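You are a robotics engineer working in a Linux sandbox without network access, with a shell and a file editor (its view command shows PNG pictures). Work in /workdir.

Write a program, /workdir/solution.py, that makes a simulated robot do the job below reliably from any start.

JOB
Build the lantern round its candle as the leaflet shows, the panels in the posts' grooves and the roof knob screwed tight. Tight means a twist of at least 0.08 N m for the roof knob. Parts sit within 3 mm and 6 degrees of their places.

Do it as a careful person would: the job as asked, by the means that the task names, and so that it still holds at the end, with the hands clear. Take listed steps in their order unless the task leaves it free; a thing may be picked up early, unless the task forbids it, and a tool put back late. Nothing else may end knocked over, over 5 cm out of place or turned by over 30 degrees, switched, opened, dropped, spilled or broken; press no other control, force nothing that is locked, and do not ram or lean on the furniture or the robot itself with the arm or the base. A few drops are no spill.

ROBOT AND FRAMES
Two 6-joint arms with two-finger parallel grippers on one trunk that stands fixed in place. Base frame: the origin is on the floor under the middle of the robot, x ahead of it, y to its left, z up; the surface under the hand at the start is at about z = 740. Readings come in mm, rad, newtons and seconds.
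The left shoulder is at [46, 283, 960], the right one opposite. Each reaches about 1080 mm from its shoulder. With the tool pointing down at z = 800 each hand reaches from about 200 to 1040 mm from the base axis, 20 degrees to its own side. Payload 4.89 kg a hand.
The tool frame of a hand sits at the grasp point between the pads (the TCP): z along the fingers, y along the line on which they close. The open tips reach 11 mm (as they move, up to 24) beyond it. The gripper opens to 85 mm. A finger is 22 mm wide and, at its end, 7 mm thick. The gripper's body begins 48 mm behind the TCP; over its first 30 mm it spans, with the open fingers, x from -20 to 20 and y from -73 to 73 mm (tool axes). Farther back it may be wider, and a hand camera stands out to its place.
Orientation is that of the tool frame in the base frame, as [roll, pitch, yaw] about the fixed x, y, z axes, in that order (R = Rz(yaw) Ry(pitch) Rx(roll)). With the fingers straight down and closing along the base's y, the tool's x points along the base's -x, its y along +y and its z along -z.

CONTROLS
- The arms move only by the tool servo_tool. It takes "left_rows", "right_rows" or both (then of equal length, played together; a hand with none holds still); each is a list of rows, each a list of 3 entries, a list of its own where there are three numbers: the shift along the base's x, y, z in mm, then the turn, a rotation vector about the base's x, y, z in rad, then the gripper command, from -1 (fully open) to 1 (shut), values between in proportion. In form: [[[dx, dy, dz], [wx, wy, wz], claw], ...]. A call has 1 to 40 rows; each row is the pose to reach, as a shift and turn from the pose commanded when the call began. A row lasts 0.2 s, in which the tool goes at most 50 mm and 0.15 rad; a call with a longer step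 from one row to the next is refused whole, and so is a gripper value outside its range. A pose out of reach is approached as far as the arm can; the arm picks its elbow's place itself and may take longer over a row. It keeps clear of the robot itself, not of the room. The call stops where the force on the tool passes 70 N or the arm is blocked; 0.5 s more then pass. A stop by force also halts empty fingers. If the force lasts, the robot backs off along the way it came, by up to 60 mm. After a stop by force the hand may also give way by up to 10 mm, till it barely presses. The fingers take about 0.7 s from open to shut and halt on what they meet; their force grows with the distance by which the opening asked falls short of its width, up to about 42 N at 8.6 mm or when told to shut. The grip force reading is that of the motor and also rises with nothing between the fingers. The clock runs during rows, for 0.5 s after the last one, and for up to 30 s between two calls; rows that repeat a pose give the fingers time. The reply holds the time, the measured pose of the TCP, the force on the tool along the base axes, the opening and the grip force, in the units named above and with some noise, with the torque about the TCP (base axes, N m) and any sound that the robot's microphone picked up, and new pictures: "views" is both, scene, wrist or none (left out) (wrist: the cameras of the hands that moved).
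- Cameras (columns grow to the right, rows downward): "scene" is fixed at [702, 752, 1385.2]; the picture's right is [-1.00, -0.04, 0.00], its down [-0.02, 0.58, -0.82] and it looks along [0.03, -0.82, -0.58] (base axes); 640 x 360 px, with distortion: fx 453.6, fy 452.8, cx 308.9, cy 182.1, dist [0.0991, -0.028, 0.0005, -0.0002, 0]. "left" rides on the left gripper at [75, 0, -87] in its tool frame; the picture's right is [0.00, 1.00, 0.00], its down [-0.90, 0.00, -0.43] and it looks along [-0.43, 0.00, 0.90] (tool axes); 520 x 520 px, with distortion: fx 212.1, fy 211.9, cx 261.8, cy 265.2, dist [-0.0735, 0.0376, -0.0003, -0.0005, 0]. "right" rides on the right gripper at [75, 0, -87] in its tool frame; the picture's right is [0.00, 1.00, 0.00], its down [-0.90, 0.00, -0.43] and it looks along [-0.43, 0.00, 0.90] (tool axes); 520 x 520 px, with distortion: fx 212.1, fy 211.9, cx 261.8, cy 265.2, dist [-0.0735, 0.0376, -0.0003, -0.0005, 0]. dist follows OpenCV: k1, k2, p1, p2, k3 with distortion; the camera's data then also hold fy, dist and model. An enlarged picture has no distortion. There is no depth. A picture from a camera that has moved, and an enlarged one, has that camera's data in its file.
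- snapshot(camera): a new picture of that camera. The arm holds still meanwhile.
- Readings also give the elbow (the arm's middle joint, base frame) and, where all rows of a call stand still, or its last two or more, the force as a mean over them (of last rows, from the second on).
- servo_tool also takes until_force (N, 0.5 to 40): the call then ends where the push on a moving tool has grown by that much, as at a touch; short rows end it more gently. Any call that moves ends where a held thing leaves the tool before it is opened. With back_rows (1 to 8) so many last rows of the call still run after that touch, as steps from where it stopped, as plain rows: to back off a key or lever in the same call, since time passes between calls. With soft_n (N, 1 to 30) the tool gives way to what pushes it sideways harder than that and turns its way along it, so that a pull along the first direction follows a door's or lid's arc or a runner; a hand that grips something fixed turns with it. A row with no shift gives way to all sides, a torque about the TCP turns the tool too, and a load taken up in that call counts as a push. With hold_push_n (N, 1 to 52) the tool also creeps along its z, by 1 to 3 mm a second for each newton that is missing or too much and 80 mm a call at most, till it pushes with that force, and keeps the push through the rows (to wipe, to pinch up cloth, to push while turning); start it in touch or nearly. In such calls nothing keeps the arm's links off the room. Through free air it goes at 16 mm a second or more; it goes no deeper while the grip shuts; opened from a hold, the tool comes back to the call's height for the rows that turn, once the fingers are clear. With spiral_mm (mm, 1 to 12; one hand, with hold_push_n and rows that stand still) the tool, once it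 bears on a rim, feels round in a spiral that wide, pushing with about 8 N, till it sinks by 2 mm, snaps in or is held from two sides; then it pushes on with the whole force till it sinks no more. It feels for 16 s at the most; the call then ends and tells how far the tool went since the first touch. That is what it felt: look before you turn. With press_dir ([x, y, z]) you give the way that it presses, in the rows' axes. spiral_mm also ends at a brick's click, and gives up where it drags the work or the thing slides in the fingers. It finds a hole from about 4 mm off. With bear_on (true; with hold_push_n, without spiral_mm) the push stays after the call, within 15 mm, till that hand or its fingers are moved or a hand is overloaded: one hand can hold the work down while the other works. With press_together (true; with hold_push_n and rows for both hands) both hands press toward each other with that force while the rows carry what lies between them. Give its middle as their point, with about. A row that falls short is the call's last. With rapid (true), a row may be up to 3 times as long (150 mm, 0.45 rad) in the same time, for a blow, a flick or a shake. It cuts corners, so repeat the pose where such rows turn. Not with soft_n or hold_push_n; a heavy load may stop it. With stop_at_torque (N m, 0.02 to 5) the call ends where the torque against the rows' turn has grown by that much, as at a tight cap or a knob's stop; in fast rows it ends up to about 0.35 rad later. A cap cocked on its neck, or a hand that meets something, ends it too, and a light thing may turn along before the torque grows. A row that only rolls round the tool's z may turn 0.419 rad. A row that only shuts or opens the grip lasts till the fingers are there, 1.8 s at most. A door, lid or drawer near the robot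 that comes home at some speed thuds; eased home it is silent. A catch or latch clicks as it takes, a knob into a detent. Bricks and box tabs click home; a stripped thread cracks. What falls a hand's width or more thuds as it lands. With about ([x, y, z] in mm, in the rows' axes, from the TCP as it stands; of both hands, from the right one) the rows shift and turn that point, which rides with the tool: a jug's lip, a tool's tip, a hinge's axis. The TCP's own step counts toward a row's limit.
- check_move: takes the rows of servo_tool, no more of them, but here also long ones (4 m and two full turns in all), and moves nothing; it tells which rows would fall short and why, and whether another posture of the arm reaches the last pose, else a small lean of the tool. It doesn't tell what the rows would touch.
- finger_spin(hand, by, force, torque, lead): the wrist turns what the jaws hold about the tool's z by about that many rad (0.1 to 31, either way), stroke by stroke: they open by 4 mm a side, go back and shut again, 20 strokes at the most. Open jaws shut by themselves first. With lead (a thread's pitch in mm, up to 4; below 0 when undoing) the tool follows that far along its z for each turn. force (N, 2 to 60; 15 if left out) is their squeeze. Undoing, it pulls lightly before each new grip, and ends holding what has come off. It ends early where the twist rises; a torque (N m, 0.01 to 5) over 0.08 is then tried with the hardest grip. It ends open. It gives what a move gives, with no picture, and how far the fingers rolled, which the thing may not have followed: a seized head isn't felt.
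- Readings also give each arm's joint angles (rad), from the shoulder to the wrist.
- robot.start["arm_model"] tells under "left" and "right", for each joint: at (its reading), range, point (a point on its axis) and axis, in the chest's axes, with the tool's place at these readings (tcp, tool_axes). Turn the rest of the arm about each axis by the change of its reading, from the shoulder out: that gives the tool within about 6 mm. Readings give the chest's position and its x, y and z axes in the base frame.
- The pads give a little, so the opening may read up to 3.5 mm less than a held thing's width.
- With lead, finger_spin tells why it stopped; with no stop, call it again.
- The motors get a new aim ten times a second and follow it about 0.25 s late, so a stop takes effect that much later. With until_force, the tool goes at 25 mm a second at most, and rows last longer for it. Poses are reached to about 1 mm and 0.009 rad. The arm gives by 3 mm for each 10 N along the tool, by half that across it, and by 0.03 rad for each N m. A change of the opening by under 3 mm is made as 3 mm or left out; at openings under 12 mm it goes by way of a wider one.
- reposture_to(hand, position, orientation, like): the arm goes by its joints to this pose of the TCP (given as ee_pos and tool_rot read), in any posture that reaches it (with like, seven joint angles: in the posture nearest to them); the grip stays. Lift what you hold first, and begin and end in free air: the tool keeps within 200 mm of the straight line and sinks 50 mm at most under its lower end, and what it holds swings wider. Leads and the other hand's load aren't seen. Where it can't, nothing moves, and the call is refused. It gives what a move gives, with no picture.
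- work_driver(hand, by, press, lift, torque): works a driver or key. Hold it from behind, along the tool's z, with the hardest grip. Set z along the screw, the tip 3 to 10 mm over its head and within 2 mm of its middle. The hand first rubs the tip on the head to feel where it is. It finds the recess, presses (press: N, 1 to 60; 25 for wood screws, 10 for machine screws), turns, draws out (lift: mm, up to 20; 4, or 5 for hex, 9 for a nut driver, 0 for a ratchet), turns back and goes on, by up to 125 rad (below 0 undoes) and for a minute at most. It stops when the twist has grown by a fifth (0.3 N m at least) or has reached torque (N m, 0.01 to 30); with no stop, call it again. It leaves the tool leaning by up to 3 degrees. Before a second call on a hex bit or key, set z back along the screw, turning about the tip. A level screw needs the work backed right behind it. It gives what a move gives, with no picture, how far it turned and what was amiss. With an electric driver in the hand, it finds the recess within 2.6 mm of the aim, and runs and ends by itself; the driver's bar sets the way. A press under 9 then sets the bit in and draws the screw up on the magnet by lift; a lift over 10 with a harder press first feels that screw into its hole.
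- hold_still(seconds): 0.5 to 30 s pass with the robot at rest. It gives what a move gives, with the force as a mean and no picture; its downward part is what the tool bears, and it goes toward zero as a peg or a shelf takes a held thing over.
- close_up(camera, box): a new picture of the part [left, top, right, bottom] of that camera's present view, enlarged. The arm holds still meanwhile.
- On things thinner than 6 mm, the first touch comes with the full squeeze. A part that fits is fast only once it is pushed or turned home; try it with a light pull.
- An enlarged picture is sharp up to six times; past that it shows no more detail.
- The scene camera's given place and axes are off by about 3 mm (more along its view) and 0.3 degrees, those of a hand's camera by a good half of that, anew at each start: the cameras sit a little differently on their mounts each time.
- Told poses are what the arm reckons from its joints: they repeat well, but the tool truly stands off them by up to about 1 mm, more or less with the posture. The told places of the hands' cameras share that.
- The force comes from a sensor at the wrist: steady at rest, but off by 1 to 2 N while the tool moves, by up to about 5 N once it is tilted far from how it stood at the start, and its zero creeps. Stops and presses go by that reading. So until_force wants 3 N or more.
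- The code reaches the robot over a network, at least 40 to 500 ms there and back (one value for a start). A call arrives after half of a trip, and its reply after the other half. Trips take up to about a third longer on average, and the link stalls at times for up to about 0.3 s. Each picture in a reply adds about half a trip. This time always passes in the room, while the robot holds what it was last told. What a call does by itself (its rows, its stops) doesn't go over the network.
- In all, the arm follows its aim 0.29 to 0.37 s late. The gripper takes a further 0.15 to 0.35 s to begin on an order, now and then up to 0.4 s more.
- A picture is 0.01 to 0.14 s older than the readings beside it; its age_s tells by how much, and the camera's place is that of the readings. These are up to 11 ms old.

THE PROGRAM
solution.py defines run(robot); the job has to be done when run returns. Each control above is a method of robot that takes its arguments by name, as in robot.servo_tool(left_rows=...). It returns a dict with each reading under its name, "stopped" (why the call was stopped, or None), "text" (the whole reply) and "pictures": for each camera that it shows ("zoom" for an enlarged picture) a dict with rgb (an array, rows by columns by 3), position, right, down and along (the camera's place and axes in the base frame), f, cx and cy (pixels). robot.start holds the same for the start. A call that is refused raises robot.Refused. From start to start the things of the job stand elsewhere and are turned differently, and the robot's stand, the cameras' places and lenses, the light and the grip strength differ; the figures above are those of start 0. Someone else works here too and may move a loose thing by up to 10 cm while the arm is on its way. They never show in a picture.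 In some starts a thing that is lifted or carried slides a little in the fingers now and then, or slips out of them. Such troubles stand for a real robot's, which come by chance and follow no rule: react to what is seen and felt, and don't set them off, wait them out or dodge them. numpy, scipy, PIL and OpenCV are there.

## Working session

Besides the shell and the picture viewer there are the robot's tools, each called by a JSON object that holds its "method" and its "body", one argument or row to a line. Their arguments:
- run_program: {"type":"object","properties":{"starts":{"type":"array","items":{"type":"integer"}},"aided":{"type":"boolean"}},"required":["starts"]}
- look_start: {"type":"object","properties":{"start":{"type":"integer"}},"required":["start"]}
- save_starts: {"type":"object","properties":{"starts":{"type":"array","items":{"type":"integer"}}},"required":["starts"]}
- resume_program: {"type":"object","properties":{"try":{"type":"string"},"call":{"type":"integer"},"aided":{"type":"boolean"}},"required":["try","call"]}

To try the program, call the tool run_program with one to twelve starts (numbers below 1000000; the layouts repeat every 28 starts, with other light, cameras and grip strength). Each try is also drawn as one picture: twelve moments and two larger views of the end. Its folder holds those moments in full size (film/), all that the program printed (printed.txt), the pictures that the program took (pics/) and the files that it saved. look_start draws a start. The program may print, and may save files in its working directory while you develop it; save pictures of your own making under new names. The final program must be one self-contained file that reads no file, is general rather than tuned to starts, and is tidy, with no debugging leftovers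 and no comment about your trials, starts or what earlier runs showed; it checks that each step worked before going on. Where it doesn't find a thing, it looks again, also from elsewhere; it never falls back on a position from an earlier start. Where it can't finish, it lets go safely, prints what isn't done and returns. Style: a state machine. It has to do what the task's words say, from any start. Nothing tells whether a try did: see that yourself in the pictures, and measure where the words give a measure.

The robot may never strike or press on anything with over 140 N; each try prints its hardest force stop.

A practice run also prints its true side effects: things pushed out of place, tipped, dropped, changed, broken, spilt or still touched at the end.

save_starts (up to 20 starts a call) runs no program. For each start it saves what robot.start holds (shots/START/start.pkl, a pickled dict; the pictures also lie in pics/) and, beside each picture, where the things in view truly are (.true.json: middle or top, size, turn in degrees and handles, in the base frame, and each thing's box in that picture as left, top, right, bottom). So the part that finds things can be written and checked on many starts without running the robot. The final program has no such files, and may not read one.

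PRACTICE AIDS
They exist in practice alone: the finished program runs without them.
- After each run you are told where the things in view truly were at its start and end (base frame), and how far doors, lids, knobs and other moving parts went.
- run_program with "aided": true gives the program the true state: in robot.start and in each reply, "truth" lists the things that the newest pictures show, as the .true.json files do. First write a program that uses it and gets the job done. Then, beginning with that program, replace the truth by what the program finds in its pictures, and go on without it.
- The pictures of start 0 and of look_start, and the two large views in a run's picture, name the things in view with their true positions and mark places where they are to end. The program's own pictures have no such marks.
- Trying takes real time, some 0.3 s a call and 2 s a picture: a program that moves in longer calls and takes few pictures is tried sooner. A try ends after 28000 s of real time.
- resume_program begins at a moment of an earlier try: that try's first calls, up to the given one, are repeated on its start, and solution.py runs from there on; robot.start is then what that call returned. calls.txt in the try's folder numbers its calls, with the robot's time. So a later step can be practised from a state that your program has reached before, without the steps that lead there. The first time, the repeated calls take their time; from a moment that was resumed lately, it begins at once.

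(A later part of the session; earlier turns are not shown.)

View /workdir/pics/m1.png

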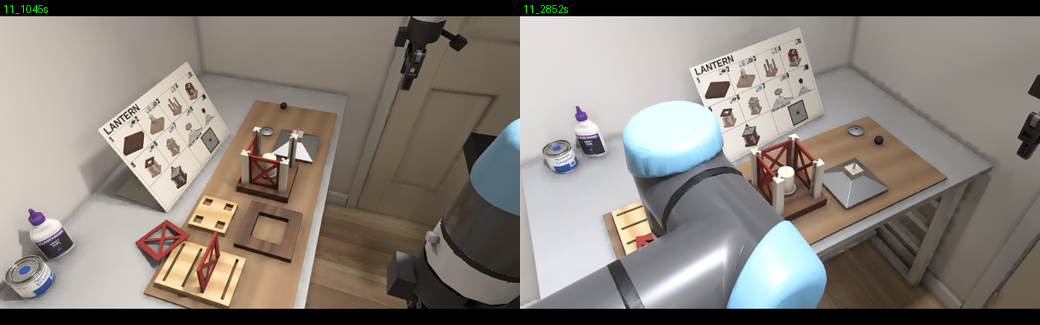

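```bash
cd /workdir; ls; ls src dev; wc -l src/*.py; cat src/a_head.py src/b_shapes.py src/c_kit.py
```

```text
__pycache__
dev
old
pics
runs
shots
solution.py
src
start0
tools_layouts.py
dev:
_res.py
a.pkl
an6.py
build.sh
cal.py
carries.pkl
dbg.py
dims.py
ed.py
ev2.py
ev3.py
ev3s.py
ev4.py
ev5.py
ev_seat.py
kin.py
knobfit.py
lib.py
lint.py
m2.py
meas.py
mkset.py
mont.py
r11.pkl
rep.py
res.py
sim.py
st1.py
st2.py
st3.py
st4.py
stop_one.py
stop_rec.py
stop_survey.py
t1.py
t10.py
t11.py
t11s.py
t12.py
t13.py
t2.py
t3.py
t4.py
t5.py
t6.py
t7.py
t8.py
t9.py
x1.py
x10.py
x11.py
x12.py
x13.py
x14.py
x15.py
x16.py
x17.py
x18.py
x19.py
x2.py
x20.py
x21.py
x22.py
x3.py
x4.py
x5.py
x6.py
x7.py
x8.py
x9.py
x_knob.py
x_lib.py
x_post.py

src:
a_head.py
b_shapes.py
c_kit.py
d_vision.py
e_arm.py
f_ways.py
g_bench.py
h_build.py
  120 src/a_head.py
  134 src/b_shapes.py
  184 src/c_kit.py
  228 src/d_vision.py
  140 src/e_arm.py
  126 src/f_ways.py
  430 src/g_bench.py
  403 src/h_build.py
 1765 total
"""Builds the lantern kit round its candle, as its leaflet shows.

The parts are found and measured by fitting their edges to the hand cameras' pictures. A state
machine takes them one by one, lines each up over its seat and lowers it by touch.
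"""

import collections
import contextlib
import dataclasses
import functools
import itertools
import math

import cv2
import numpy as np
from scipy.optimize import least_squares, linear_sum_assignment
from scipy.sparse.csgraph import dijkstra
from scipy.spatial import ConvexHull
from scipy.spatial.transform import Rotation


class Trouble(Exception):
    """A step did not go as it should."""


class NoWay(Trouble):
    """A hand cannot get where it is to go; nothing has moved."""


# ---------------------------------------------------------------------------------------------
# Poses are 4 x 4 matrices in the base frame; lengths are in mm, angles in rad.
# ---------------------------------------------------------------------------------------------

X, Y, Z = np.eye(3)
DEG = math.pi / 180
QUARTER = math.pi / 2


def vec(*values):
    return np.array(values, float)


def length(v):
    return np.linalg.norm(v, axis=-1)


def unit(v):
    return v / length(v)[..., None]


def pose(at=(0, 0, 0), turn=(0, 0, 0)):
    matrix = np.eye(4)
    matrix[:3, :3] = Rotation.from_rotvec(turn).as_matrix()
    matrix[:3, 3] = at
    return matrix


def inverse(matrix):
    return np.linalg.inv(matrix)


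def place_of(matrix):
    return matrix[..., :3, 3].copy()


def turn_between(start, end):
    return Rotation.from_matrix(end[..., :3, :3] @ np.swapaxes(start[..., :3, :3], -1, -2)).as_rotvec()


def carry(matrix, points):
    return np.asarray(points, float) @ matrix[:3, :3].T + matrix[:3, 3]


def shifted(matrix, shift):
    moved = matrix.copy()
    moved[..., :3, 3] += shift
    return moved


def turned(matrix, turn, about):
    return pose(about, turn) @ pose(-np.asarray(about, float)) @ matrix


def tipped(matrix, turn):
    return turned(matrix, turn, place_of(matrix))


def between(start, end, shares):
    """Poses on the straight way from one pose to another."""
    poses = np.tile(start, (len(shares), 1, 1))
    poses[:, :3, :3] = Rotation.from_rotvec(np.outer(shares, turn_between(start, end))).as_matrix() @ start[:3, :3]
    return shifted(poses, np.outer(shares, place_of(end) - place_of(start)))


def yaw_of(matrix):
    return math.atan2(matrix[1, 0] - matrix[0, 1], matrix[0, 0] + matrix[1, 1])


def tilt_of(matrix):
    return math.acos(np.clip(matrix[2, 2], -1, 1))


def fallen(matrix):
    return tilt_of(matrix) > 45 * DEG


def wrap(angle, period=2 * math.pi):
    return (angle + period / 2) % period - period / 2


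def planar_fit(points, targets):
    """The level shift and turn that brings points nearest to their targets."""
    a, b = ((p - p.mean(axis=0)) @ (1, 1j, 0) for p in (points, targets))
    return shifted(turned(np.eye(4), np.angle((b * a.conj()).sum()) * Z, points.mean(axis=0)),
                   (targets - points).mean(axis=0) * (1, 1, 0))


def tool_pose(at, yaw=0.0, lean=0.0):
    """Fingers down; the yaw turns them, the lean tips them away from the camera."""
    return pose(at, yaw * Z) @ pose(turn=(math.pi - lean) * Y)


# ---------------------------------------------------------------------------------------------
# Shapes
# ---------------------------------------------------------------------------------------------

def rectangle(half_x, half_y, z):
    return vec((half_x, half_y, z), (-half_x, half_y, z), (-half_x, -half_y, z), (half_x, -half_y, z))


def square(half, z, x=0.0, y=0.0):
    return rectangle(half, half, z) + (x, y, 0)


def circle(radius, z, corners=48):
    angles = np.arange(corners) * 2 * math.pi / corners
    return np.c_[radius * np.cos(angles), radius * np.sin(angles), np.full(corners, float(z))]


def box(low, high):
    return vec(*itertools.product(*zip(low, high)))


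def lathe(*profile):
    """The corners of a round solid, from its (radius, z) pairs."""
    return np.vstack([circle(radius, z) for radius, z in profile])


def loop(corners):
    return list(zip(corners, np.roll(corners, -1, axis=0)))


def cage(lower, upper):
    return loop(lower) + loop(upper) + list(zip(lower, upper))


def sample(segments, spacing):
    """Points along the segments, each with its segment's direction."""
    points, tangents = [np.zeros((0, 3))], [np.zeros((0, 3))]
    for a, b in segments:
        count = max(1, round(length(b - a) / spacing))
        points.append(a + (np.arange(count)[:, None] + 0.5) / count * (b - a))
        tangents.append(np.tile(unit(b - a), (count, 1)))
    return np.vstack(points), np.vstack(tangents)


class Shape:
    """A thing as a camera sees it: sharp edges, round outlines and the convex solids that hide them."""

    def __init__(self, solids=(), edges=(), spacing=3.0, rounds=(), hollow=False):
        self.solids, self.edges, self.spacing, self.rounds = list(solids), list(edges), spacing, list(rounds)
        hulls = self.solids + [corners[::3] for corners in self.rounds if not hollow]
        self.planes = [np.unique(ConvexHull(corners).equations.round(6), axis=0) for corners in hulls]
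        self.corners = np.vstack(hulls)
        self.low, self.high = self.corners.min(axis=0), self.corners.max(axis=0)
        self.middle = (self.low + self.high) / 2
        self.points, self.tangents = sample(self.edges, spacing)
        skin = np.r_[self.corners, self.points]
        self.skin = skin[np.unique(skin // 12, axis=0, return_index=True)[1]]

    def outline(self, eye):
        """Edge points and directions for an eye given in the shape's own frame."""
        segments = []
        for corners in self.rounds:
            seen = Rotation.align_vectors([Z], [corners.mean(axis=0) - eye])[0].apply(corners - eye)
            segments += loop(corners[ConvexHull(seen[:, :2] / seen[:, 2:]).vertices])
        points, tangents = sample(segments, self.spacing)
        return np.r_[self.points, points], np.r_[self.tangents, tangents]

    def hides(self, eye, points, skin=0.4):
        """Which sight lines from the eye to the points pass through the shape (all in its frame)."""
        hidden = np.zeros(len(points), bool)
        for planes in self.planes:
            start = planes[:, :3] @ eye + planes[:, 3] + skin
            slope = (points - eye) @ planes[:, :3].T
            slope[np.abs(slope) < 1e-9] = 1e-9
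            crossing = -start / slope
            enter = np.where(slope < 0, crossing, 0).max(axis=1)
            leave = np.where(slope > 0, crossing, 1).min(axis=1)
            hidden |= np.maximum(enter, 0) < np.minimum(leave, 1)
        return hidden

    def gap(self, points, radii, enough):
        """How far balls (in the shape's frame) stay off it at the least; below zero they cut into it."""
        gaps = length(np.maximum(np.maximum(self.low - points, points - self.high), 0))
        near = gaps - radii < enough
        depths = np.min([(points[near] @ p[:, :3].T + p[:, 3]).max(axis=1) for p in self.planes], axis=0)
        gaps[near] = np.where(gaps[near] > 0, np.maximum(gaps[near], depths), depths)
        return gaps - radii


def merged(items):
    """One shape from several, each given with its pose."""
    def gathered(name):
        return [carry(where, piece) for shape, where in items for piece in getattr(shape, name)]

    return Shape(gathered("solids"), gathered("edges"), 3.0, gathered("rounds"))


def in_sight(eye, points, blockers):
    seen = np.ones(len(points), bool)
    for shape, where in blockers:
        back = inverse(where)
        seen[seen] = ~shape.hides(carry(back, eye), carry(back, points[seen]), -0.3)
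    return seen


def fingertip(width):
    """How far the fingertips reach beyond the TCP at this opening."""
    return math.sqrt(57.2 ** 2 - (width / 2 - 5.7) ** 2) - 32.9


@functools.lru_cache
def gripper_shape(width):
    """What the gripper hides from its camera, in the tool frame."""
    tip, half = fingertip(width), max(width, 0.0) / 2
    solids = [box((-25, -45, -130), (25, 45, -62))]
    for side in (vec(1, -1, 1), vec(1, 1, 1)):
        solids.append(side * box((-11, half, tip - 38), (11, half + 8, tip)))
        solids.append(side * box((-8, half, tip - 38), (8, half + 15, tip - 6)))
        solids.append(side * np.r_[box((-14, half, tip - 48), (14, half + 27, tip - 35)),
                                   box((-20, 5, -80), (20, 55 + half * 0.45, -55))])
    return Shape(solids)


def gripper_balls(width):
    """Balls (x, y, z, radius) that stand for the fingers, the body, the camera and the flange."""
    tip, half = fingertip(width), max(width, 0.0) / 2
    finger = [(x, half + 4, tip - z, 4) for x in (-7, 0, 7) for z in (4, 11, 18, 26, 34)]
    finger += [(x, half + 11, tip - z, 4) for x in (-4, 4) for z in (11, 19, 27, 35)]
    finger += [(0, half + 14, tip - 48, 14), (0, 42 + half / 3, -72, 19), (0, 22, -70, 22)]
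    body = [(0, 0, -70, 22), (0, 0, -105, 42), (0, 0, -150, 46), (0, 0, -195, 46), (0, 0, -242, 48),
            (-50, 0, -105, 30), (48, 0, -108, 16), (80, 0, -98, 29)]
    return np.r_[vec(*finger), vec(*finger) * (1, -1, 1, 1), vec(*body)]


# ---------------------------------------------------------------------------------------------
# The kit. Each part's origin is the middle of its foot, with z up.
# ---------------------------------------------------------------------------------------------

BENCH_TOP = 740.0
BOARD_TOP = BENCH_TOP + 9
PITCH = 58.0           # from the lantern's axis to a post's or a panel's middle
ROUND = 18             # a round part counts as one with so many equal sides


def quarters(matrix):
    return [pose(turn=k * QUARTER * Z) @ matrix for k in range(4)]


def base_shape():
    edges = cage(square(82, 1.2), square(82, 30)) + loop(circle(28.8, 30))
    for x, y, _ in square(PITCH, 0):
        edges += loop(square(11.5, 30, x, y))
    return Shape([box((-82, -82, 0), (82, 82, 30))], edges)


def post_shape():
    """A square bar with grooves in its faces +x and +y."""
    section = vec((-11, -11, 0), (11, -11, 0), (11, -3.6, 0), (6, -3.6, 0), (6, 3.6, 0), (11, 3.6, 0),
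                  (11, 11, 0), (3.6, 11, 0), (3.6, 6, 0), (-3.6, 6, 0), (-3.6, 11, 0), (-11, 11, 0))
    solids = [box((-11, -11, 0), (6, 6, 140)), box((-11, -11, 0), (11, -3.6, 140)),
              box((-11, -11, 0), (-3.6, 11, 140)), box((3.6, 3.6, 0), (11, 11, 140))]
    return Shape(solids, cage(section, section + 140 * Z), 2.0)


def panel_shape():
    """A frame in the x-z plane, with two diagonal bars."""
    solids = [box((-51.5, -3, 0), (-37.5, 3, 115)), box((37.5, -3, 0), (51.5, 3, 115)),
              box((-51.5, -3, 0), (51.5, 3, 14)), box((-51.5, -3, 101), (51.5, 3, 115))]
    for side in (-1, 1):
        ends = (side * 41, 10), (-side * 41, 105)
        solids.append(vec(*[(x + dx, y, z) for x, z in ends for dx in (-5, 5) for y in (-2.5, 2.5)]))
    edges = cage(rectangle(51.5, 3, 0), rectangle(51.5, 3, 115))
    for y in (-3, 3):
        edges += [(vec(x, y, 24), vec(x, y, 91)) for x in (-37.5, 37.5)]
        edges += [(vec(-28, y, z), vec(28, y, z)) for z in (14, 101)]
    for x, z in (51.5, 0), (51.5, 115), (37.5, 115):      # held, it is seen edge on: its short edges tell the most
        for side, y in itertools.product((-1, 1), (-1, -0.4, 0.4, 1)):
            edges.append((vec(side * x, y - 0.2, z), vec(side * x, y + 0.2, z)))
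    return Shape(solids, edges)


def frame_shape():
    rails = [carry(where, box((44.3, -78, 0), (78, 78, 18))) for where in quarters(pose())]
    return Shape(rails, cage(square(78, 0), square(78, 18)) + cage(square(44.3, 1), square(44.3, 18)))


def roof_shape():
    """A plug for the frame's opening, a hipped roof, a block and the knob's stud."""
    solids = [box((-43, -43, 0), (43, 43, 8)), np.r_[square(75, 8), square(74, 12), square(22, 43.2)],
              box((-19, -19, 43), (19, 19, 61.2))]
    edges = cage(square(74, 12), square(22, 43.2)) + loop(square(75, 8)) + cage(square(19, 43.2), square(19, 61.2))
    return Shape(solids, edges, rounds=[lathe((2.8, 62), (2.8, 85.5))])


def dish_shape():
    rings = [loop(circle(radius, z, 12)) for radius in (23.4, 28) for z in (0, 17)]
    solids = [np.vstack(wall) for wall in zip(*rings)] + [lathe((26, 0), (26, 5.5))[::4]]
    edges = loop(circle(28, 17)) + loop(circle(23.75, 17)) + loop(circle(22.6, 5.5))
    return Shape(solids, edges, 2.0, [lathe((26.8, 0), (28, 1.3), (28, 17))], hollow=True)


def candle_shape():
    wick = box((-1, -1, 70), (1, 1, 77))
    return Shape([wick], loop(circle(21.6, 69.6)), 2.0, [lathe((21.4, 0), (21.9, 0.6), (21.9, 69), (21, 70))])


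def dome_shape():
    edges = loop(circle(27.05, 8.4)) + loop(circle(4.55, 14, 16))
    return Shape([], edges, 2.0, [lathe((26, 0), (27.05, 1), (27.05, 8.4), (11, 14))])


def knob_shape():
    edges = loop(circle(9.05, 0, 24)) + loop(circle(3.25, 0.3, 32))
    return Shape([], edges, 1.5, [lathe((9.6, 0), (13.5, 6), (14, 13), (13.55, 18), (9.3, 23), (4, 26))])


def plate(half_x, half_y, low, high, spacing=3.0):
    return Shape([box((-half_x, -half_y, low), (half_x, half_y, high))], loop(rectangle(half_x, half_y, high)), spacing)


class Kind:
    """A sort of thing: its shape, how many turns about z leave it the same, and how it is gripped.

    A hold is the point that the fingertips reach down to, with the yaw of the fingers; the
    leans, in degrees, stand in the order in which they are liked. A rack has slots for other things.
    """

    def __init__(self, name, shape, sides, count=1, width=0.0, holds=(), leans=(), slots=()):
        self.name, self.shape, self.sides, self.count, self.width, self.slots = name, shape, sides, count, width, slots
        self.opening = width + 17
        tips = holds[0][0][2] if holds else 0.0
        self.grasp = shape.corners[length(shape.corners[:, :2]) > 8, 2].max() - tips    # how far the pads cover it
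        self.rise = shape.high[2] - tips + 12                               # till the fingers are clear of it
        self.lift = 28.0 if count > 1 else 14.0                             # till it is clear of its rack or the board
        self.turns = np.array([pose(turn=k * 2 * math.pi / sides * Z) for k in range(sides)])
        grips, dislikes = [], []
        for (at, yaw), (rank, lean) in itertools.product(holds, enumerate(leans)):
            sine = math.sin(lean * DEG)
            ends = pose(at, yaw * Z) @ tool_pose((12 * sine, 0, 11 * abs(sine)), 0, lean * DEG)
            grips.append(self.turns @ ends @ pose(-fingertip(width) * Z))
            dislikes.append((4 + 300 / self.grasp ** 1.2) * rank + abs(at[0]))
        self.grips, self.dislikes = np.array(grips), np.array(dislikes)     # tool poses, by hold and by turn

    def resting(self, at, tilt, heading):
        """Its pose when it rests with its middle over a point, tilted towards a heading."""
        where = pose(turn=heading * Z) @ pose(turn=tilt * Y) @ pose(-self.shape.middle)
        return shifted(where, at - carry(where, self.shape.corners)[:, 2].min() * Z)

    def waist_grips(self, height):
        """Grips by which it can be turned over, from all round its axis and all along it."""
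        angles = (0, 20, 38, 45, 52, 70, 90, 110, 128, 135, 142)
        turns = self.turns if self.sides == ROUND else np.array(quarters(pose()))
        inset = pose((self.width / 2 - 8.5 - fingertip(self.width)) * Z)
        return np.array([turns @ tool_pose(height * Z, 0, angle * DEG) @ inset
                         for angle in angles + tuple(-angle for angle in angles[1:])])


LEANS = (0, 10, -10, 20, -20, 30, -30, 38, -38, 45)
FORWARD_LEANS = (10, 0, 20, -10, 30, -20, 38, -30, 45, -38)
BASE = Kind("base", base_shape(), 4)
DISH = Kind("dish", dish_shape(), ROUND, 1, 56, [((0, 0, 7), 0)], LEANS)
CANDLE = Kind("candle", candle_shape(), ROUND, 1, 44, [((0, 0, 37), 0)], FORWARD_LEANS)
POST = Kind("post", post_shape(), 1, 4, 22, [((0, 0, 108), k * QUARTER) for k in range(4)], FORWARD_LEANS)
PANEL = Kind("panel", panel_shape(), 2, 4, 6, [((x, 0, 89), 0) for x in (0, -22, 22)], LEANS)
FRAME = Kind("top frame", frame_shape(), 4, 1, 33.7, [((0, y, 2.5), 0) for y in (-61.15, 61.15)], FORWARD_LEANS[:6])
ROOF = Kind("roof", roof_shape(), 4, 1, 38, [((0, 0, 45.5), 0)], FORWARD_LEANS[:6])
DOME = Kind("dome", dome_shape(), ROUND, 1, 53, [((0, 0, 2), 0)], LEANS[:5])
KNOB = Kind("knob", knob_shape(), ROUND, 1, 27.5, [((0, 0, 2.5), 0)], LEANS[:1])
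BOARD = Kind("work board", plate(175, 450, -9, 0, 8.0), 2)
POST_RACK = Kind("post rack", plate(55, 55, 0, 20), 4, slots=[(POST, at) for at in quarters(pose((33, 33, 4)))])
PANEL_RACK = Kind("panel rack", plate(95, 62, 0, 20), 2,
                  slots=[(PANEL, pose((x, 0, 4), QUARTER * Z)) for x in (-75, -25, 25, 75)])
POST_TOP = Shape(POST.shape.solids, [edge for edge in POST.shape.edges if min(edge[0][2], edge[1][2]) > 0], 1.0)
PLAIN_POST = Shape([box((-11, -11, 0), (11, 11, 140))], cage(square(11, 0), square(11, 140)))
RACKS = {POST: POST_RACK, PANEL: PANEL_RACK}
PERCHES = [pose((12 * side, 0, 9), -10 * side * DEG * Y) for side in (1, -1)]      # a panel on its slot's rim
TILTS = {KNOB: (0, 86, 124, 152, 180), POST: (90, 82, 74)}     # in degrees: how a part that fell over may rest
WAIST_GRIPS = {KNOB: KNOB.waist_grips(13), POST: POST.waist_grips(120)}
KIT = BASE, FRAME, PANEL_RACK, POST_RACK, ROOF, PANEL, POST, CANDLE, DOME, DISH, KNOB


class Thing:
    def __init__(self, kind, where):
        self.kind, self.shape, self.where = kind, kind.shape, where

    @property
    def corners(self):
        return carry(self.where, self.shape.corners)


class Seat:
    """A part's place, in the base's frame, with the marks on the things that bear it.

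    The part goes in from depth mm above that place, and is then screwed on by thread mm more.
    """

    def __init__(self, kind, where, depth=0.0, marks=(), thread=0.0):
        self.kind, self.where, self.depth, self.marks, self.thread = kind, where, depth, marks, thread
        self.thing = None


def leaflet():
    """The seats, step by step."""
    base = Seat(BASE, pose())
    dish = Seat(DISH, pose(24 * Z), 6, [(base, circle(29, 30, 8))])
    candle = Seat(CANDLE, pose(29.5 * Z), 11.5, [(dish, circle(23.75, 41, 8))])
    posts = [Seat(POST, where, 18, [(base, carry(where, square(11.5, 18)))])
             for where in quarters(pose((-PITCH, -PITCH, 12)))]
    panels = [Seat(PANEL, where, 122, [(posts[k], carry(where, [(-52, 0, 122)])),
                                       (posts[(k + 1) % 4], carry(where, [(52, 0, 122)]))])
              for k, where in enumerate(quarters(pose((0, -PITCH, 30))))]
    frame = Seat(FRAME, pose(146 * Z), 6, [(post, carry(post.where, [140 * Z])) for post in posts])
    roof = Seat(ROOF, pose(156 * Z), 8, [(frame, square(44.3, 164))])
    dome = Seat(DOME, pose(218 * Z), 24, [(roof, vec(242 * Z))])
    knob = Seat(KNOB, pose(238 * Z), 3.6, [(roof, vec(242 * Z))], 6)
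    return [[base], [dish], [candle], posts, panels, [frame], [roof], [dome], [knob]]
```

```bash
cd /workdir; cat src/g_bench.py
```

```text
# ---------------------------------------------------------------------------------------------
# The bench: what stands where, and the hands' moves and looks among it
# ---------------------------------------------------------------------------------------------

SURE = 0.5             # the share of its edges from which a thing counts as seen
IDLE_HAND = Shape([box((-110, -90, -330), (125, 90, 25))])
BUMP = Shape([box((-5, -5, -5), (5, 5, 5))])
TABLE = Shape([box((-1000, -1000, -100), (1000, 1000, 0))])

# Kept out of, as seen from the board's middle: the leaflet's stand behind it and the wall to its right.
LEAFLET_FOOT = vec((235, -350, -9), (195, -220, -9), (195, 260, -9))
SURROUNDINGS = [Shape([np.r_[LEAFLET_FOOT, LEAFLET_FOOT + (156, 0, 220), LEAFLET_FOOT + (300, 0, 0)]]),
                Shape([box((-900, -800, -100), (900, -615, 900))])]


class Bench:
    def __init__(self, robot):
        self.hands = [Hand(robot, "left"), Hand(robot, "right")]
        self.things, self.lost = [], []
        self.room = [(TABLE, pose(BENCH_TOP * Z))]
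        self.board = None
        self.wary = False       # after trouble, not all may stand where it is thought to
        self.steps = leaflet()
        self.seats = [seat for step in self.steps for seat in step]

    @property
    def base(self):
        return self.seats[0].thing

    @property
    def built(self):
        return [seat.thing for seat in self.seats if seat.thing]

    def shapes(self, *without):
        return [(thing.shape, thing.where) for thing in self.things if thing not in without]

    @property
    def known(self):
        """The shapes of the things that are not lost."""
        return self.shapes(*self.lost, *self.built * (self.base in self.lost))

    @property
    def lantern(self):
        """All that is built so far, as one body."""
        return Kind("lantern", merged([(part.shape, inverse(self.base.where) @ part.where) for part in self.built]), 4)

    def obstacles(self, hand):
        idle = [(IDLE_HAND, other.tool) for other in self.hands if other is not hand]
        return self.room + self.shapes(hand.load) + idle

    def surroundings(self, hand):
        """What stays in this hand's way, wherever the parts are."""
        return self.room + [(IDLE_HAND, other.home) for other in self.hands if other is not hand]

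    def clearings(self, part):
        """The spots on the board that are farthest from the other things."""
        spots = carry(self.board, list(itertools.product((-110, -30, 50), range(-380, 381, 76), [0])))
        others = self.shapes(part, *[thing for thing in self.things if thing.kind is BOARD])
        gaps = np.min([shape.gap(carry(inverse(where), spots), 0.0, 0.0) for shape, where in others], axis=0)
        return spots[np.argsort(-gaps)[:6]]

    def marks(self, seat):
        return np.vstack([carry(bearer.thing.where @ inverse(bearer.where), points) for bearer, points in seat.marks])

    def goal(self, seat):
        """Where a part belongs, given how the things that bear it truly stand."""
        planned = carry(self.base.where, np.vstack([points for _, points in seat.marks]))
        return planar_fit(planned, self.marks(seat)) @ self.base.where @ seat.where

    def home(self, seat):
        return shifted(self.goal(seat), -seat.thread * Z)

    def at_seat(self, seat, part):
        """Whether a part is in or right over a seat."""
        return length(place_of(part.where - self.goal(seat))[:2]) < 20

    def in_place(self, seat, part):
        error = inverse(self.home(seat)) @ part.where
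        twist = 0.0 if part.kind.sides == ROUND else wrap(yaw_of(error), 2 * math.pi / part.kind.sides)
        return length(place_of(error)) < 2.8 and max(abs(twist), tilt_of(error)) < 5 * DEG

    # Moving

    def travel(self, hand, goal):
        """Goes to a pose, round all that is known. Where the arm meets the room, it backs off and keeps out."""
        if distance(hand.aimed, goal) > 1.0:
            for stopover, highest in route(hand, goal, self.obstacles(hand)):
                start, guard = hand.aimed, {"until_force": 18.0} if self.wary and highest > 0.5 else {}
                hand.move(stopover, step=20.0 if hand.load or highest >= 2 else 40.0, **guard)
                if hand.stopped or distance(hand.tool, stopover) > 10:
                    if hand.leant:
                        self.room += [(BUMP, pose(centre)) for centre in hand.posture(hand.tool[None])[2][0, :-1]]
                        hand.move(start, step=20.0)
                    raise Trouble(f"the {hand.side} hand was held up on its way")

    def take_up(self, hand):
        """Makes this the working hand."""
        for other in self.hands:
            if other is not hand:
                self.travel(other, other.home)
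        if self.base and not hand.calibrated:
            self.calibrate(hand)

    def face(self, hand, points, liked, floor=BENCH_TOP, subjects=()):
        """Takes the hand, above a given height, to a pose near the liked one that shows the points well."""
        centre = points.mean(axis=0)
        shifts = vec((0, 0, 0), (60, 0, 0), (-60, 0, 0), (0, 70, 0), (0, -70, 0), (0, 0, 50), (0, 0, 110), (0, 0, -40))
        stances = [turned(turned(liked, lean * DEG * liked[:3, 1], centre), yaw * DEG * Z, centre)
                   for yaw in (0, 25, -25, 55, -55, 90, -90) for lean in (0, 12, -12, -25)]
        tools = np.array([shifted(stance, shift) for stance in stances for shift in shifts])
        risks = risk(hand, tools, self.obstacles(hand) + [(TABLE, pose((floor - MARGIN / 2) * Z))])
        costs = 30 * risks + distance(liked, tools)
        others, best = self.shapes(hand.load, *subjects), (30 * BARRED, None)
        for tool, cost in zip(tools[np.argsort(costs)], np.sort(costs)):
            if cost < best[0]:
                cost += 500 * (1 - hand.sees(tool, points, others).mean())
                best = min(best, (cost, tool), key=lambda choice: choice[0])
        if best[1] is None:
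            raise NoWay(f"the {hand.side} hand finds no place to look from")
        self.travel(hand, best[1])

    # Measuring

    def rests(self, kind, guess):
        """How a thing may rest near a guess: level as a rule, but a round one may hang over the board's edge."""
        if kind.sides != ROUND or guess[2, 3] > BOARD_TOP + 10 or fallen(guess):
            return [guess]
        level = pose(carry(guess, kind.shape.middle) * (1, 1, 0) + BOARD_TOP * Z, yaw_of(guess) * Z)
        at, radius = place_of(inverse(self.board) @ level)[:2], kind.shape.high[0]
        over, axis = max(zip(np.abs(at) - BOARD.shape.high[:2], range(2)))
        rests = [level] if over < 8 else []
        if -8 < over < radius:
            out, beyond = self.board[:3, axis] * np.sign(at[axis]), max(over - 2, 0)
            tilt = math.asin(9 / (radius + beyond))
            foot = shifted(level, -(kind.shape.middle[2] * out + beyond * Z) * math.sin(tilt))
            rests.append(tipped(foot, tilt * np.cross(Z, out)))
        if over > radius - 8:
            rests.append(shifted(level, (BENCH_TOP - BOARD_TOP) * Z))
        return rests

    def fit_resting(self, view, kind, guess, spread, others):
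        """The best-borne-out pose of a thing at rest near a guess, with its support."""
        loose = guess[2, 3] < BOARD_TOP + 3
        yaw = 0.0 if kind.sides == ROUND else min(0.2 if loose else 0.05, spread / length(kind.shape.high[:2]))
        fits = []
        for rest in self.rests(kind, guess):
            sway = 0.025 * (3 * DEG < tilt_of(rest) and not fallen(rest))
            freedom = freedoms((spread, spread, 25 * sway if self.base else 2.0), (sway, sway, yaw))
            fits.append(locate(view, kind.shape, rest, freedom, others))
        where, share = max(fits, key=lambda found: found[1] - 0.15 * tilt_of(found[0]))
        if fallen(where) or self.wary and loose and kind is KNOB:
            return self.fit_stance(view, kind, where, others)
        return where, share

    def fit_stance(self, view, kind, guess, others):
        """Tries the ways in which a part may rest after a fall; the guess is kept unless another is plainly better."""
        shape, headings = (PLAIN_POST, 2) if kind is POST else (kind.shape, 12)
        at = np.r_[carry(guess, shape.middle)[:2], min(carry(guess, shape.corners)[:, 2].min(), BOARD_TOP)]
        rests = [kind.resting(at, tilt * DEG, math.atan2(guess[1, 2], guess[0, 2]) + k * 2 * math.pi / headings)
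                 for tilt in TILTS[kind] for k in range(headings if 0 < tilt < 180 else 1)]
        fits = []
        for rest in [guess] + rests:
            where = refine(view, shape, rest, freedoms((2, 2, 0), (0, 0, 0.2)), others, 2.5)
            share, bore = support(view, shape, where, others), bore_shows(view, where) if kind is KNOB else 0.0
            fits.append((share + bore + (0.15 if rest is guess else 0.05 * (not fallen(rest))), where, share))
        return max(fits, key=lambda found: found[0])[1:]

    def fit_grooves(self, view, where, others):
        """Turns a standing post so that its grooves lie as the picture shows them."""
        tops = [locate(view, POST_TOP, where @ turn, freedoms((1, 1, 0), (0, 0, 0.03)), others)
                for turn in quarters(pose())]
        return max(enumerate(tops), key=lambda top: top[1][1] - 0.04 * bool(top[0]))

    def measure(self, view, thing, spread):
        """Fits a resting thing anew; tells whether the picture bears it out."""
        where, share = self.fit_resting(view, thing.kind, thing.where, spread, self.shapes(thing))
        if share > SURE and thing.kind is POST and thing not in self.built and not fallen(where):
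            where = where @ pose(turn=self.fit_grooves(view, where, self.shapes(thing))[0] * QUARTER * Z)
        if share > SURE:
            thing.where = where
        return share > SURE

    def measure_lantern(self, view, spread, pivot):
        """Fits the lantern anew, most exactly at a given point; tells whether the picture bears it out.

        Where it fits far better higher or lower, that is the arm's error, and is taken out along the line of sight.
        """
        searches = [(0.0, spread, 0.0), (0.07, spread, 0.6)] + [(0.2, 7.0, 0.0)] * (spread > 1)
        choices = [(handicap, 0, freedoms((size, size, rise), (0, 0, size / 150))) for handicap, size, rise in searches]
        where, share = fit(view, self.lantern.shape, self.base.where, choices, self.shapes(*self.built), pivot)
        sight = pivot - place_of(view.camera)
        if share > SURE:
            self.move_lantern(shifted(where, sight * (self.base.where - where)[2, 3] / sight[2]))
        return share > SURE

    def move_lantern(self, where):
        motion = where @ inverse(self.base.where)
        for thing in self.built:
            thing.where = motion @ thing.where

    def fit_load(self, hand, view, give):
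        """How the load sits between the pads: as it was, swung round, or slid down by up to about give mm."""
        kind, across = hand.load.kind, unit(view.tool[:3, 1] * (1, 1, 0))
        axes = np.c_[np.cross(across, Z), across, Z]
        sway = float(kind is not KNOB)      # a ball shows no tilt
        droop = 0.06 * (kind is FRAME)      # the frame is held by one rail
        choices = [(0.0, 0, freedoms((0.6, 0.3, 0), (0, 0.005 * sway, 0), axes)),
                   (0.05, 0, freedoms((0.4 if sway else 1.5, 0.3, 0), (0, 0.06 * sway, 0), axes)),
                   (0.05, 0.4 * give, freedoms((0.7 * sway, 0.3, 0.3 * give), (0, 0.015 * sway, 0), axes))]
        choices += [(0.12, 0.4 * give, freedoms((2 * sway, 0.3, 0.3 * give), (droop, swing * sway, 0), axes))
                    for swing in ((0.08, 0.14) if kind is PANEL else (0.08,))]
        return fit(view, kind.shape, view.tool @ hand.grip, choices, self.shapes(hand.load), carry(view.tool, 12 * Z))

    def measure_load(self, hand, view, felt=False):
        """Fits the load anew. Once its height was felt, only a plain slide overrules that."""
        where, share = self.fit_load(hand, view, hand.load.kind.grasp)
        if felt and (view.tool @ hand.grip - where)[2, 3] < 2.5:
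            where, share = self.fit_load(hand, view, 0.0)
        if share < 0.7 * SURE:
            raise Trouble(f"the {hand.load.kind.name} cannot be made out in the fingers")
        hand.grip = inverse(view.tool) @ where
        hand.load.where = hand.tool @ hand.grip

    def calibrate(self, hand):
        """Works out, from four views of the base, how the camera sits on its gripper."""
        top = self.base.where @ pose(30 * Z)
        outline = carry(top, square(82, 0))
        sightings = []
        for yaw, lean in (0, -15), (0, 15), (-90 * hand.sign, 0), (80 * hand.sign, -30):
            liked = hand.aiming(tool_pose(Z, yaw * DEG, lean * DEG), place_of(top), 300)
            self.face(hand, outline, liked, BOARD_TOP + 160, self.built)
            view, others = hand.look(self.base.corners, 10), self.shapes(self.base)
            where, share = locate(view, BASE.shape, self.base.where, freedoms((3.5, 3.5, 2), (0, 0, 0.02)), others)
            if share < SURE:
                raise Trouble("the base is not where it was seen")
            where = refine(view, BASE.shape, where, freedoms((3, 3, 3), (0.003, 0.003, 0.02)), others)
            sightings.append((view.camera, inverse(view.camera) @ where @ pose(30 * Z)))

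        def misfit(values):
            mount, base = pose(values[:3], values[3:6]), pose(place_of(top) + values[6:9], values[9] * Z)
            errors = [values[:3] / 1.8, values[3:6] / 0.003]
            for camera, sighting in sightings:
                seen = camera @ mount @ sighting
                errors += [place_of(seen - base) / (0.25, 0.25, 0.45), turn_between(base, seen) / (0.004, 0.004, 0.001)]
            return np.concatenate(errors)

        values = least_squares(misfit, np.r_[np.zeros(9), yaw_of(top)]).x
        hand.mount, hand.offset, hand.calibrated = hand.mount @ pose(values[:3], values[3:6]), -values[8] * Z, True
        self.move_lantern(pose(place_of(self.base.where) + values[6:9] * (1, 1, 0), values[9] * Z))

    # Searching

    def vacant(self, kind, where):
        """Whether a thing could lie there: on or by the board, and not in another's place."""
        if self.board is None:
            return True
        foot = np.r_[kind.shape.skin[kind.shape.skin[:, 2] < 50], [Z]]
        footprint = carry(where, foot) * (1, 1, 0) + (BOARD_TOP + 9) * Z
        gaps = [shape.gap(carry(inverse(place), footprint), 0.0, 1.0).min() for shape, place in self.known]
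        return min(gaps) > -3 and (np.abs(place_of(inverse(self.board) @ where))[:2] < (215, 560)).all()

    def judge(self, view, kind, guess):
        """The pose that fits best near a guess, and its support, counting less where little of it is in sight."""
        others = self.known
        where, share = self.fit_resting(view, kind, guess, 5.0 if kind.sides == ROUND else 3.0, others)
        if kind is POST and fallen(where):
            share -= 0.1        # any two long edges look much like a lying post
        elif kind is POST:
            where, share = self.fit_grooves(view, where, others)[1]
            share = (share + support(view, kind.shape, where, others)) / 2
        seen = view.sees(carry(where, kind.shape.skin + Z), others).mean()
        return where, share * min(1.0, seen / 0.4)

    def confirm(self, hand, kind, guess):
        return self.judge(hand.look(carry(guess, kind.shape.corners), 12), kind, guess)

    def guesses(self, view, kind):
        """Lists of poses at which a picture may show a thing, the likeliest first in each.

        Things are told by their tops; a dropped post also by its sides, standing or lying.
        """
        yield scan(view, kind.shape, pose(BOARD_TOP * Z), {ROUND: 0.0, 2: math.pi}.get(kind.sides, QUARTER))
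        dropped = [thing for thing in self.lost if thing.kind is kind and thing.corners[:, 2].min() < BOARD_TOP + 3]
        if kind is POST and dropped:
            last, freedom = place_of(dropped[0].where)[:2], freedoms((10, 10, 0), (0, 0, 0.14))
            fits = [locate(view, PLAIN_POST, pose((*last + (x, y), BOARD_TOP), yaw * DEG * Z), freedom, self.known)
                    for x, y, yaw in itertools.product(range(-80, 81, 40), range(-80, 81, 40), (-30, 0, 30))]
            yield [where for where, _ in sorted(fits, key=lambda found: -found[1])
                   if len(view.trace(PLAIN_POST, where, self.known)[0]) > 90]
            yield [where for where in scan(view, PLAIN_POST, POST.resting(BOARD_TOP * Z, QUARTER, 0), 2 * math.pi)
                   if length(where[:2, 3] - last) < min(130, length(carry(where, 140 * Z)[:2] - last))]

    def find(self, hand, view, kind, sure):
        """The best-borne-out pose of a thing of this kind that the picture shows, or None."""
        best = None, sure
        for guesses in self.guesses(view, kind):
            vacant = itertools.islice((guess for guess in guesses if self.vacant(kind, guess)), 5)
            for guess, share in sorted((self.judge(view, kind, guess) for guess in vacant), key=lambda f: -f[1])[:3]:
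                if share > sure - 0.15:
                    best = max(best, self.confirm(hand, kind, guess), key=lambda f: f[1])
                if best[1] > 0.78:
                    return best[0]
        return best[0]

    def wanted(self, kind):
        return kind.count - sum(thing.kind is kind and thing not in self.lost for thing in self.things)

    def lose(self, thing):
        """Counts a thing as lost; a rack and the parts in it are lost together."""
        kinds = next((pair for pair in RACKS.items() if thing.kind in pair), [thing.kind])
        spared = self.lost + self.built[1:] + [hand.load for hand in self.hands]
        self.lost += [other for other in self.things if other.kind in kinds and other not in spared]

    def note(self, kind, where):
        """Enters a thing that was found; the nearest lost one of its kind is taken to be it."""
        missing = [thing for thing in self.lost if thing.kind is kind]
        if not missing:
            self.things.append(Thing(kind, where))
            return
        thing = min(missing, key=lambda thing: length(place_of(thing.where - where)))
        self.lost.remove(thing)
        if thing is self.base:
            self.move_lantern(where)
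        else:
            thing.where = where

    def taken(self, kind, where, *without):
        return any(thing.kind is kind and length(place_of(thing.where - where)) < 20
                   for thing in self.things if thing not in without)

    def sought(self, kind):
        """A thing as it is looked for: the base with what is built on it, a rack with the parts in it."""
        if kind is BASE:
            return self.lantern
        racks = [thing for thing in self.things if thing.kind is kind]
        stock = [(PLAIN_POST if inmate is POST else inmate.shape, at) for inmate, at in kind.slots
                 if not racks or self.taken(inmate, racks[0].where @ at)]
        return Kind(kind.name, merged([(kind.shape, pose())] + stock), kind.sides) if stock else kind

    def search(self, hand, view, sure):
        """Looks through a wide picture for all that is wanted: in the racks, where it last was, then anywhere."""
        for kind in filter(self.wanted, KIT):
            if kind in RACKS and self.wanted(RACKS[kind]):
                continue
            sought = self.sought(kind)
            slots = [rack.where @ at for rack in self.things for inmate, at in rack.kind.slots if inmate is kind]
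            slots.sort(key=lambda at: length(place_of(at - view.camera)))
            slots += [slot @ perch for slot in slots for perch in PERCHES if kind is PANEL]
            for slot in slots + [thing.where for thing in self.lost if thing.kind is kind]:
                if self.wanted(kind) and not self.taken(kind, slot, *self.lost):
                    if view.sees(carry(slot, sought.shape.skin)).mean() > 0.6:
                        where, share = self.confirm(hand, sought, slot)
                        if share > sure - 0.1:
                            self.note(kind, where)
            while self.wanted(kind) and (where := self.find(hand, view, sought, sure)) is not None:
                self.note(kind, where)

    def find_board(self):
        """Finds the base, and the board that it stands on, from high over the bench.

        The camera is not yet calibrated, so the board is sought at the height at which the base seems to stand.
        """
        for y, sure in (-200, 0.84), (200, 0.84), (-420, 0.8), (0, 0.75):
            hand = self.hands[y <= 0]
            self.take_up(hand)
            self.travel(hand, tool_pose((800, y, 1085)))
            view = hand.look(box((560, y - 500, BOARD_TOP), (1030, y + 500, BOARD_TOP)))
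            base = self.find(hand, view, BASE, 0.65)
            if base is not None:
                guesses = [guess for guess in scan(view, BOARD.shape, pose(base[2, 3] * Z), 20 * DEG)
                           if (np.abs(place_of(guess - base)) < (100, 300, 10)).all()]
                fits = [locate(view, BOARD.shape, guess, freedoms((3, 3, 1), (0, 0, 0.01)), [(BASE.shape, base)])
                        for guess in guesses[:4]]
                board, share = max(fits, key=lambda f: f[1] - length(place_of(f[0] - base)) / 3000, default=(None, 0.0))
                if share > sure:
                    self.board, base = (shifted(where, (BOARD_TOP - where[2, 3]) * Z) for where in (board, base))
                    self.seats[0].thing = Thing(BASE, base)
                    self.things += [Thing(BOARD, self.board), self.base]
                    self.room += [(shape, self.board) for shape in SURROUNDINGS]
                    return self.take_up(hand)
        raise Trouble("the base is nowhere to be seen")

    def stations(self):
        """Places to look from: over what was lost, over the board's halves, then slantwise.

        Each is a hand, a point on the board, how far round it to look, and the hand's yaw and lean.
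        """
        for (yaw, lean), kind in itertools.product(((0, None), (70, -20)), KIT):
            for thing in [thing for thing in self.lost if thing.kind is kind][-1:]:
                x, y, _ = place_of(inverse(self.board) @ thing.where)
                yield self.hands[int(y < 60)], (np.clip(x, -60, 100 if lean else 30), y), 170, yaw, lean
        for hand in self.hands:
            yield hand, (-10, 235 * hand.sign), 230, 0, None
        for (x, y, yaw, lean), hand in itertools.product(
                ((80, 330, 60, -10), (-120, 300, -50, -10), (60, 110, -60, 0), (-120, 110, 40, -20)), self.hands):
            yield hand, (x, y * hand.sign), 180, yaw, lean

    def survey(self):
        """Looks the board over, from ever new places, until everything is found."""
        for number, (hand, (x, y), half, yaw, lean) in enumerate(self.stations()):
            if not any(self.wanted(kind) for kind in KIT):
                return
            hand = next((holder for holder in self.hands if holder.load), hand)
            self.take_up(hand)
            middle = carry(self.board, (x, y, 0))
            liked = tool_pose(middle + (25, 0, 336))
            if lean is not None:
                liked = hand.aiming(tool_pose(Z, yaw * hand.sign * DEG, lean * DEG), middle, 380)
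            with contextlib.suppress(NoWay):
                self.face(hand, middle[None], liked, BOARD_TOP + 200, self.things)
                self.search(hand, hand.look(middle + square(half, 0)), 0.72 - 0.012 * number)

    def check(self, hand, *without):
        """Takes a wide picture; a loose thing that should show in it but does not counts as lost."""
        view = hand.look(carry(hand.tool @ hand.mount, square(1000, 100)))
        for thing in self.things:
            if thing.kind is BOARD or thing in (*self.built[1:], *self.lost, *without):
                continue
            others = self.shapes(thing, *self.built * (thing is self.base))
            in_view = view.sees(carry(thing.where, thing.shape.skin + Z), others).mean() > 0.55
            if in_view and support(view, thing.shape, thing.where, self.shapes(thing)) < SURE:
                closer = hand.look(thing.corners, 12)
                if thing is self.base:
                    seen = self.measure_lantern(closer, 3.0, place_of(thing.where))
                else:
                    seen = self.measure(closer, thing, 3.0)
                if not seen:
                    self.lose(thing)
```

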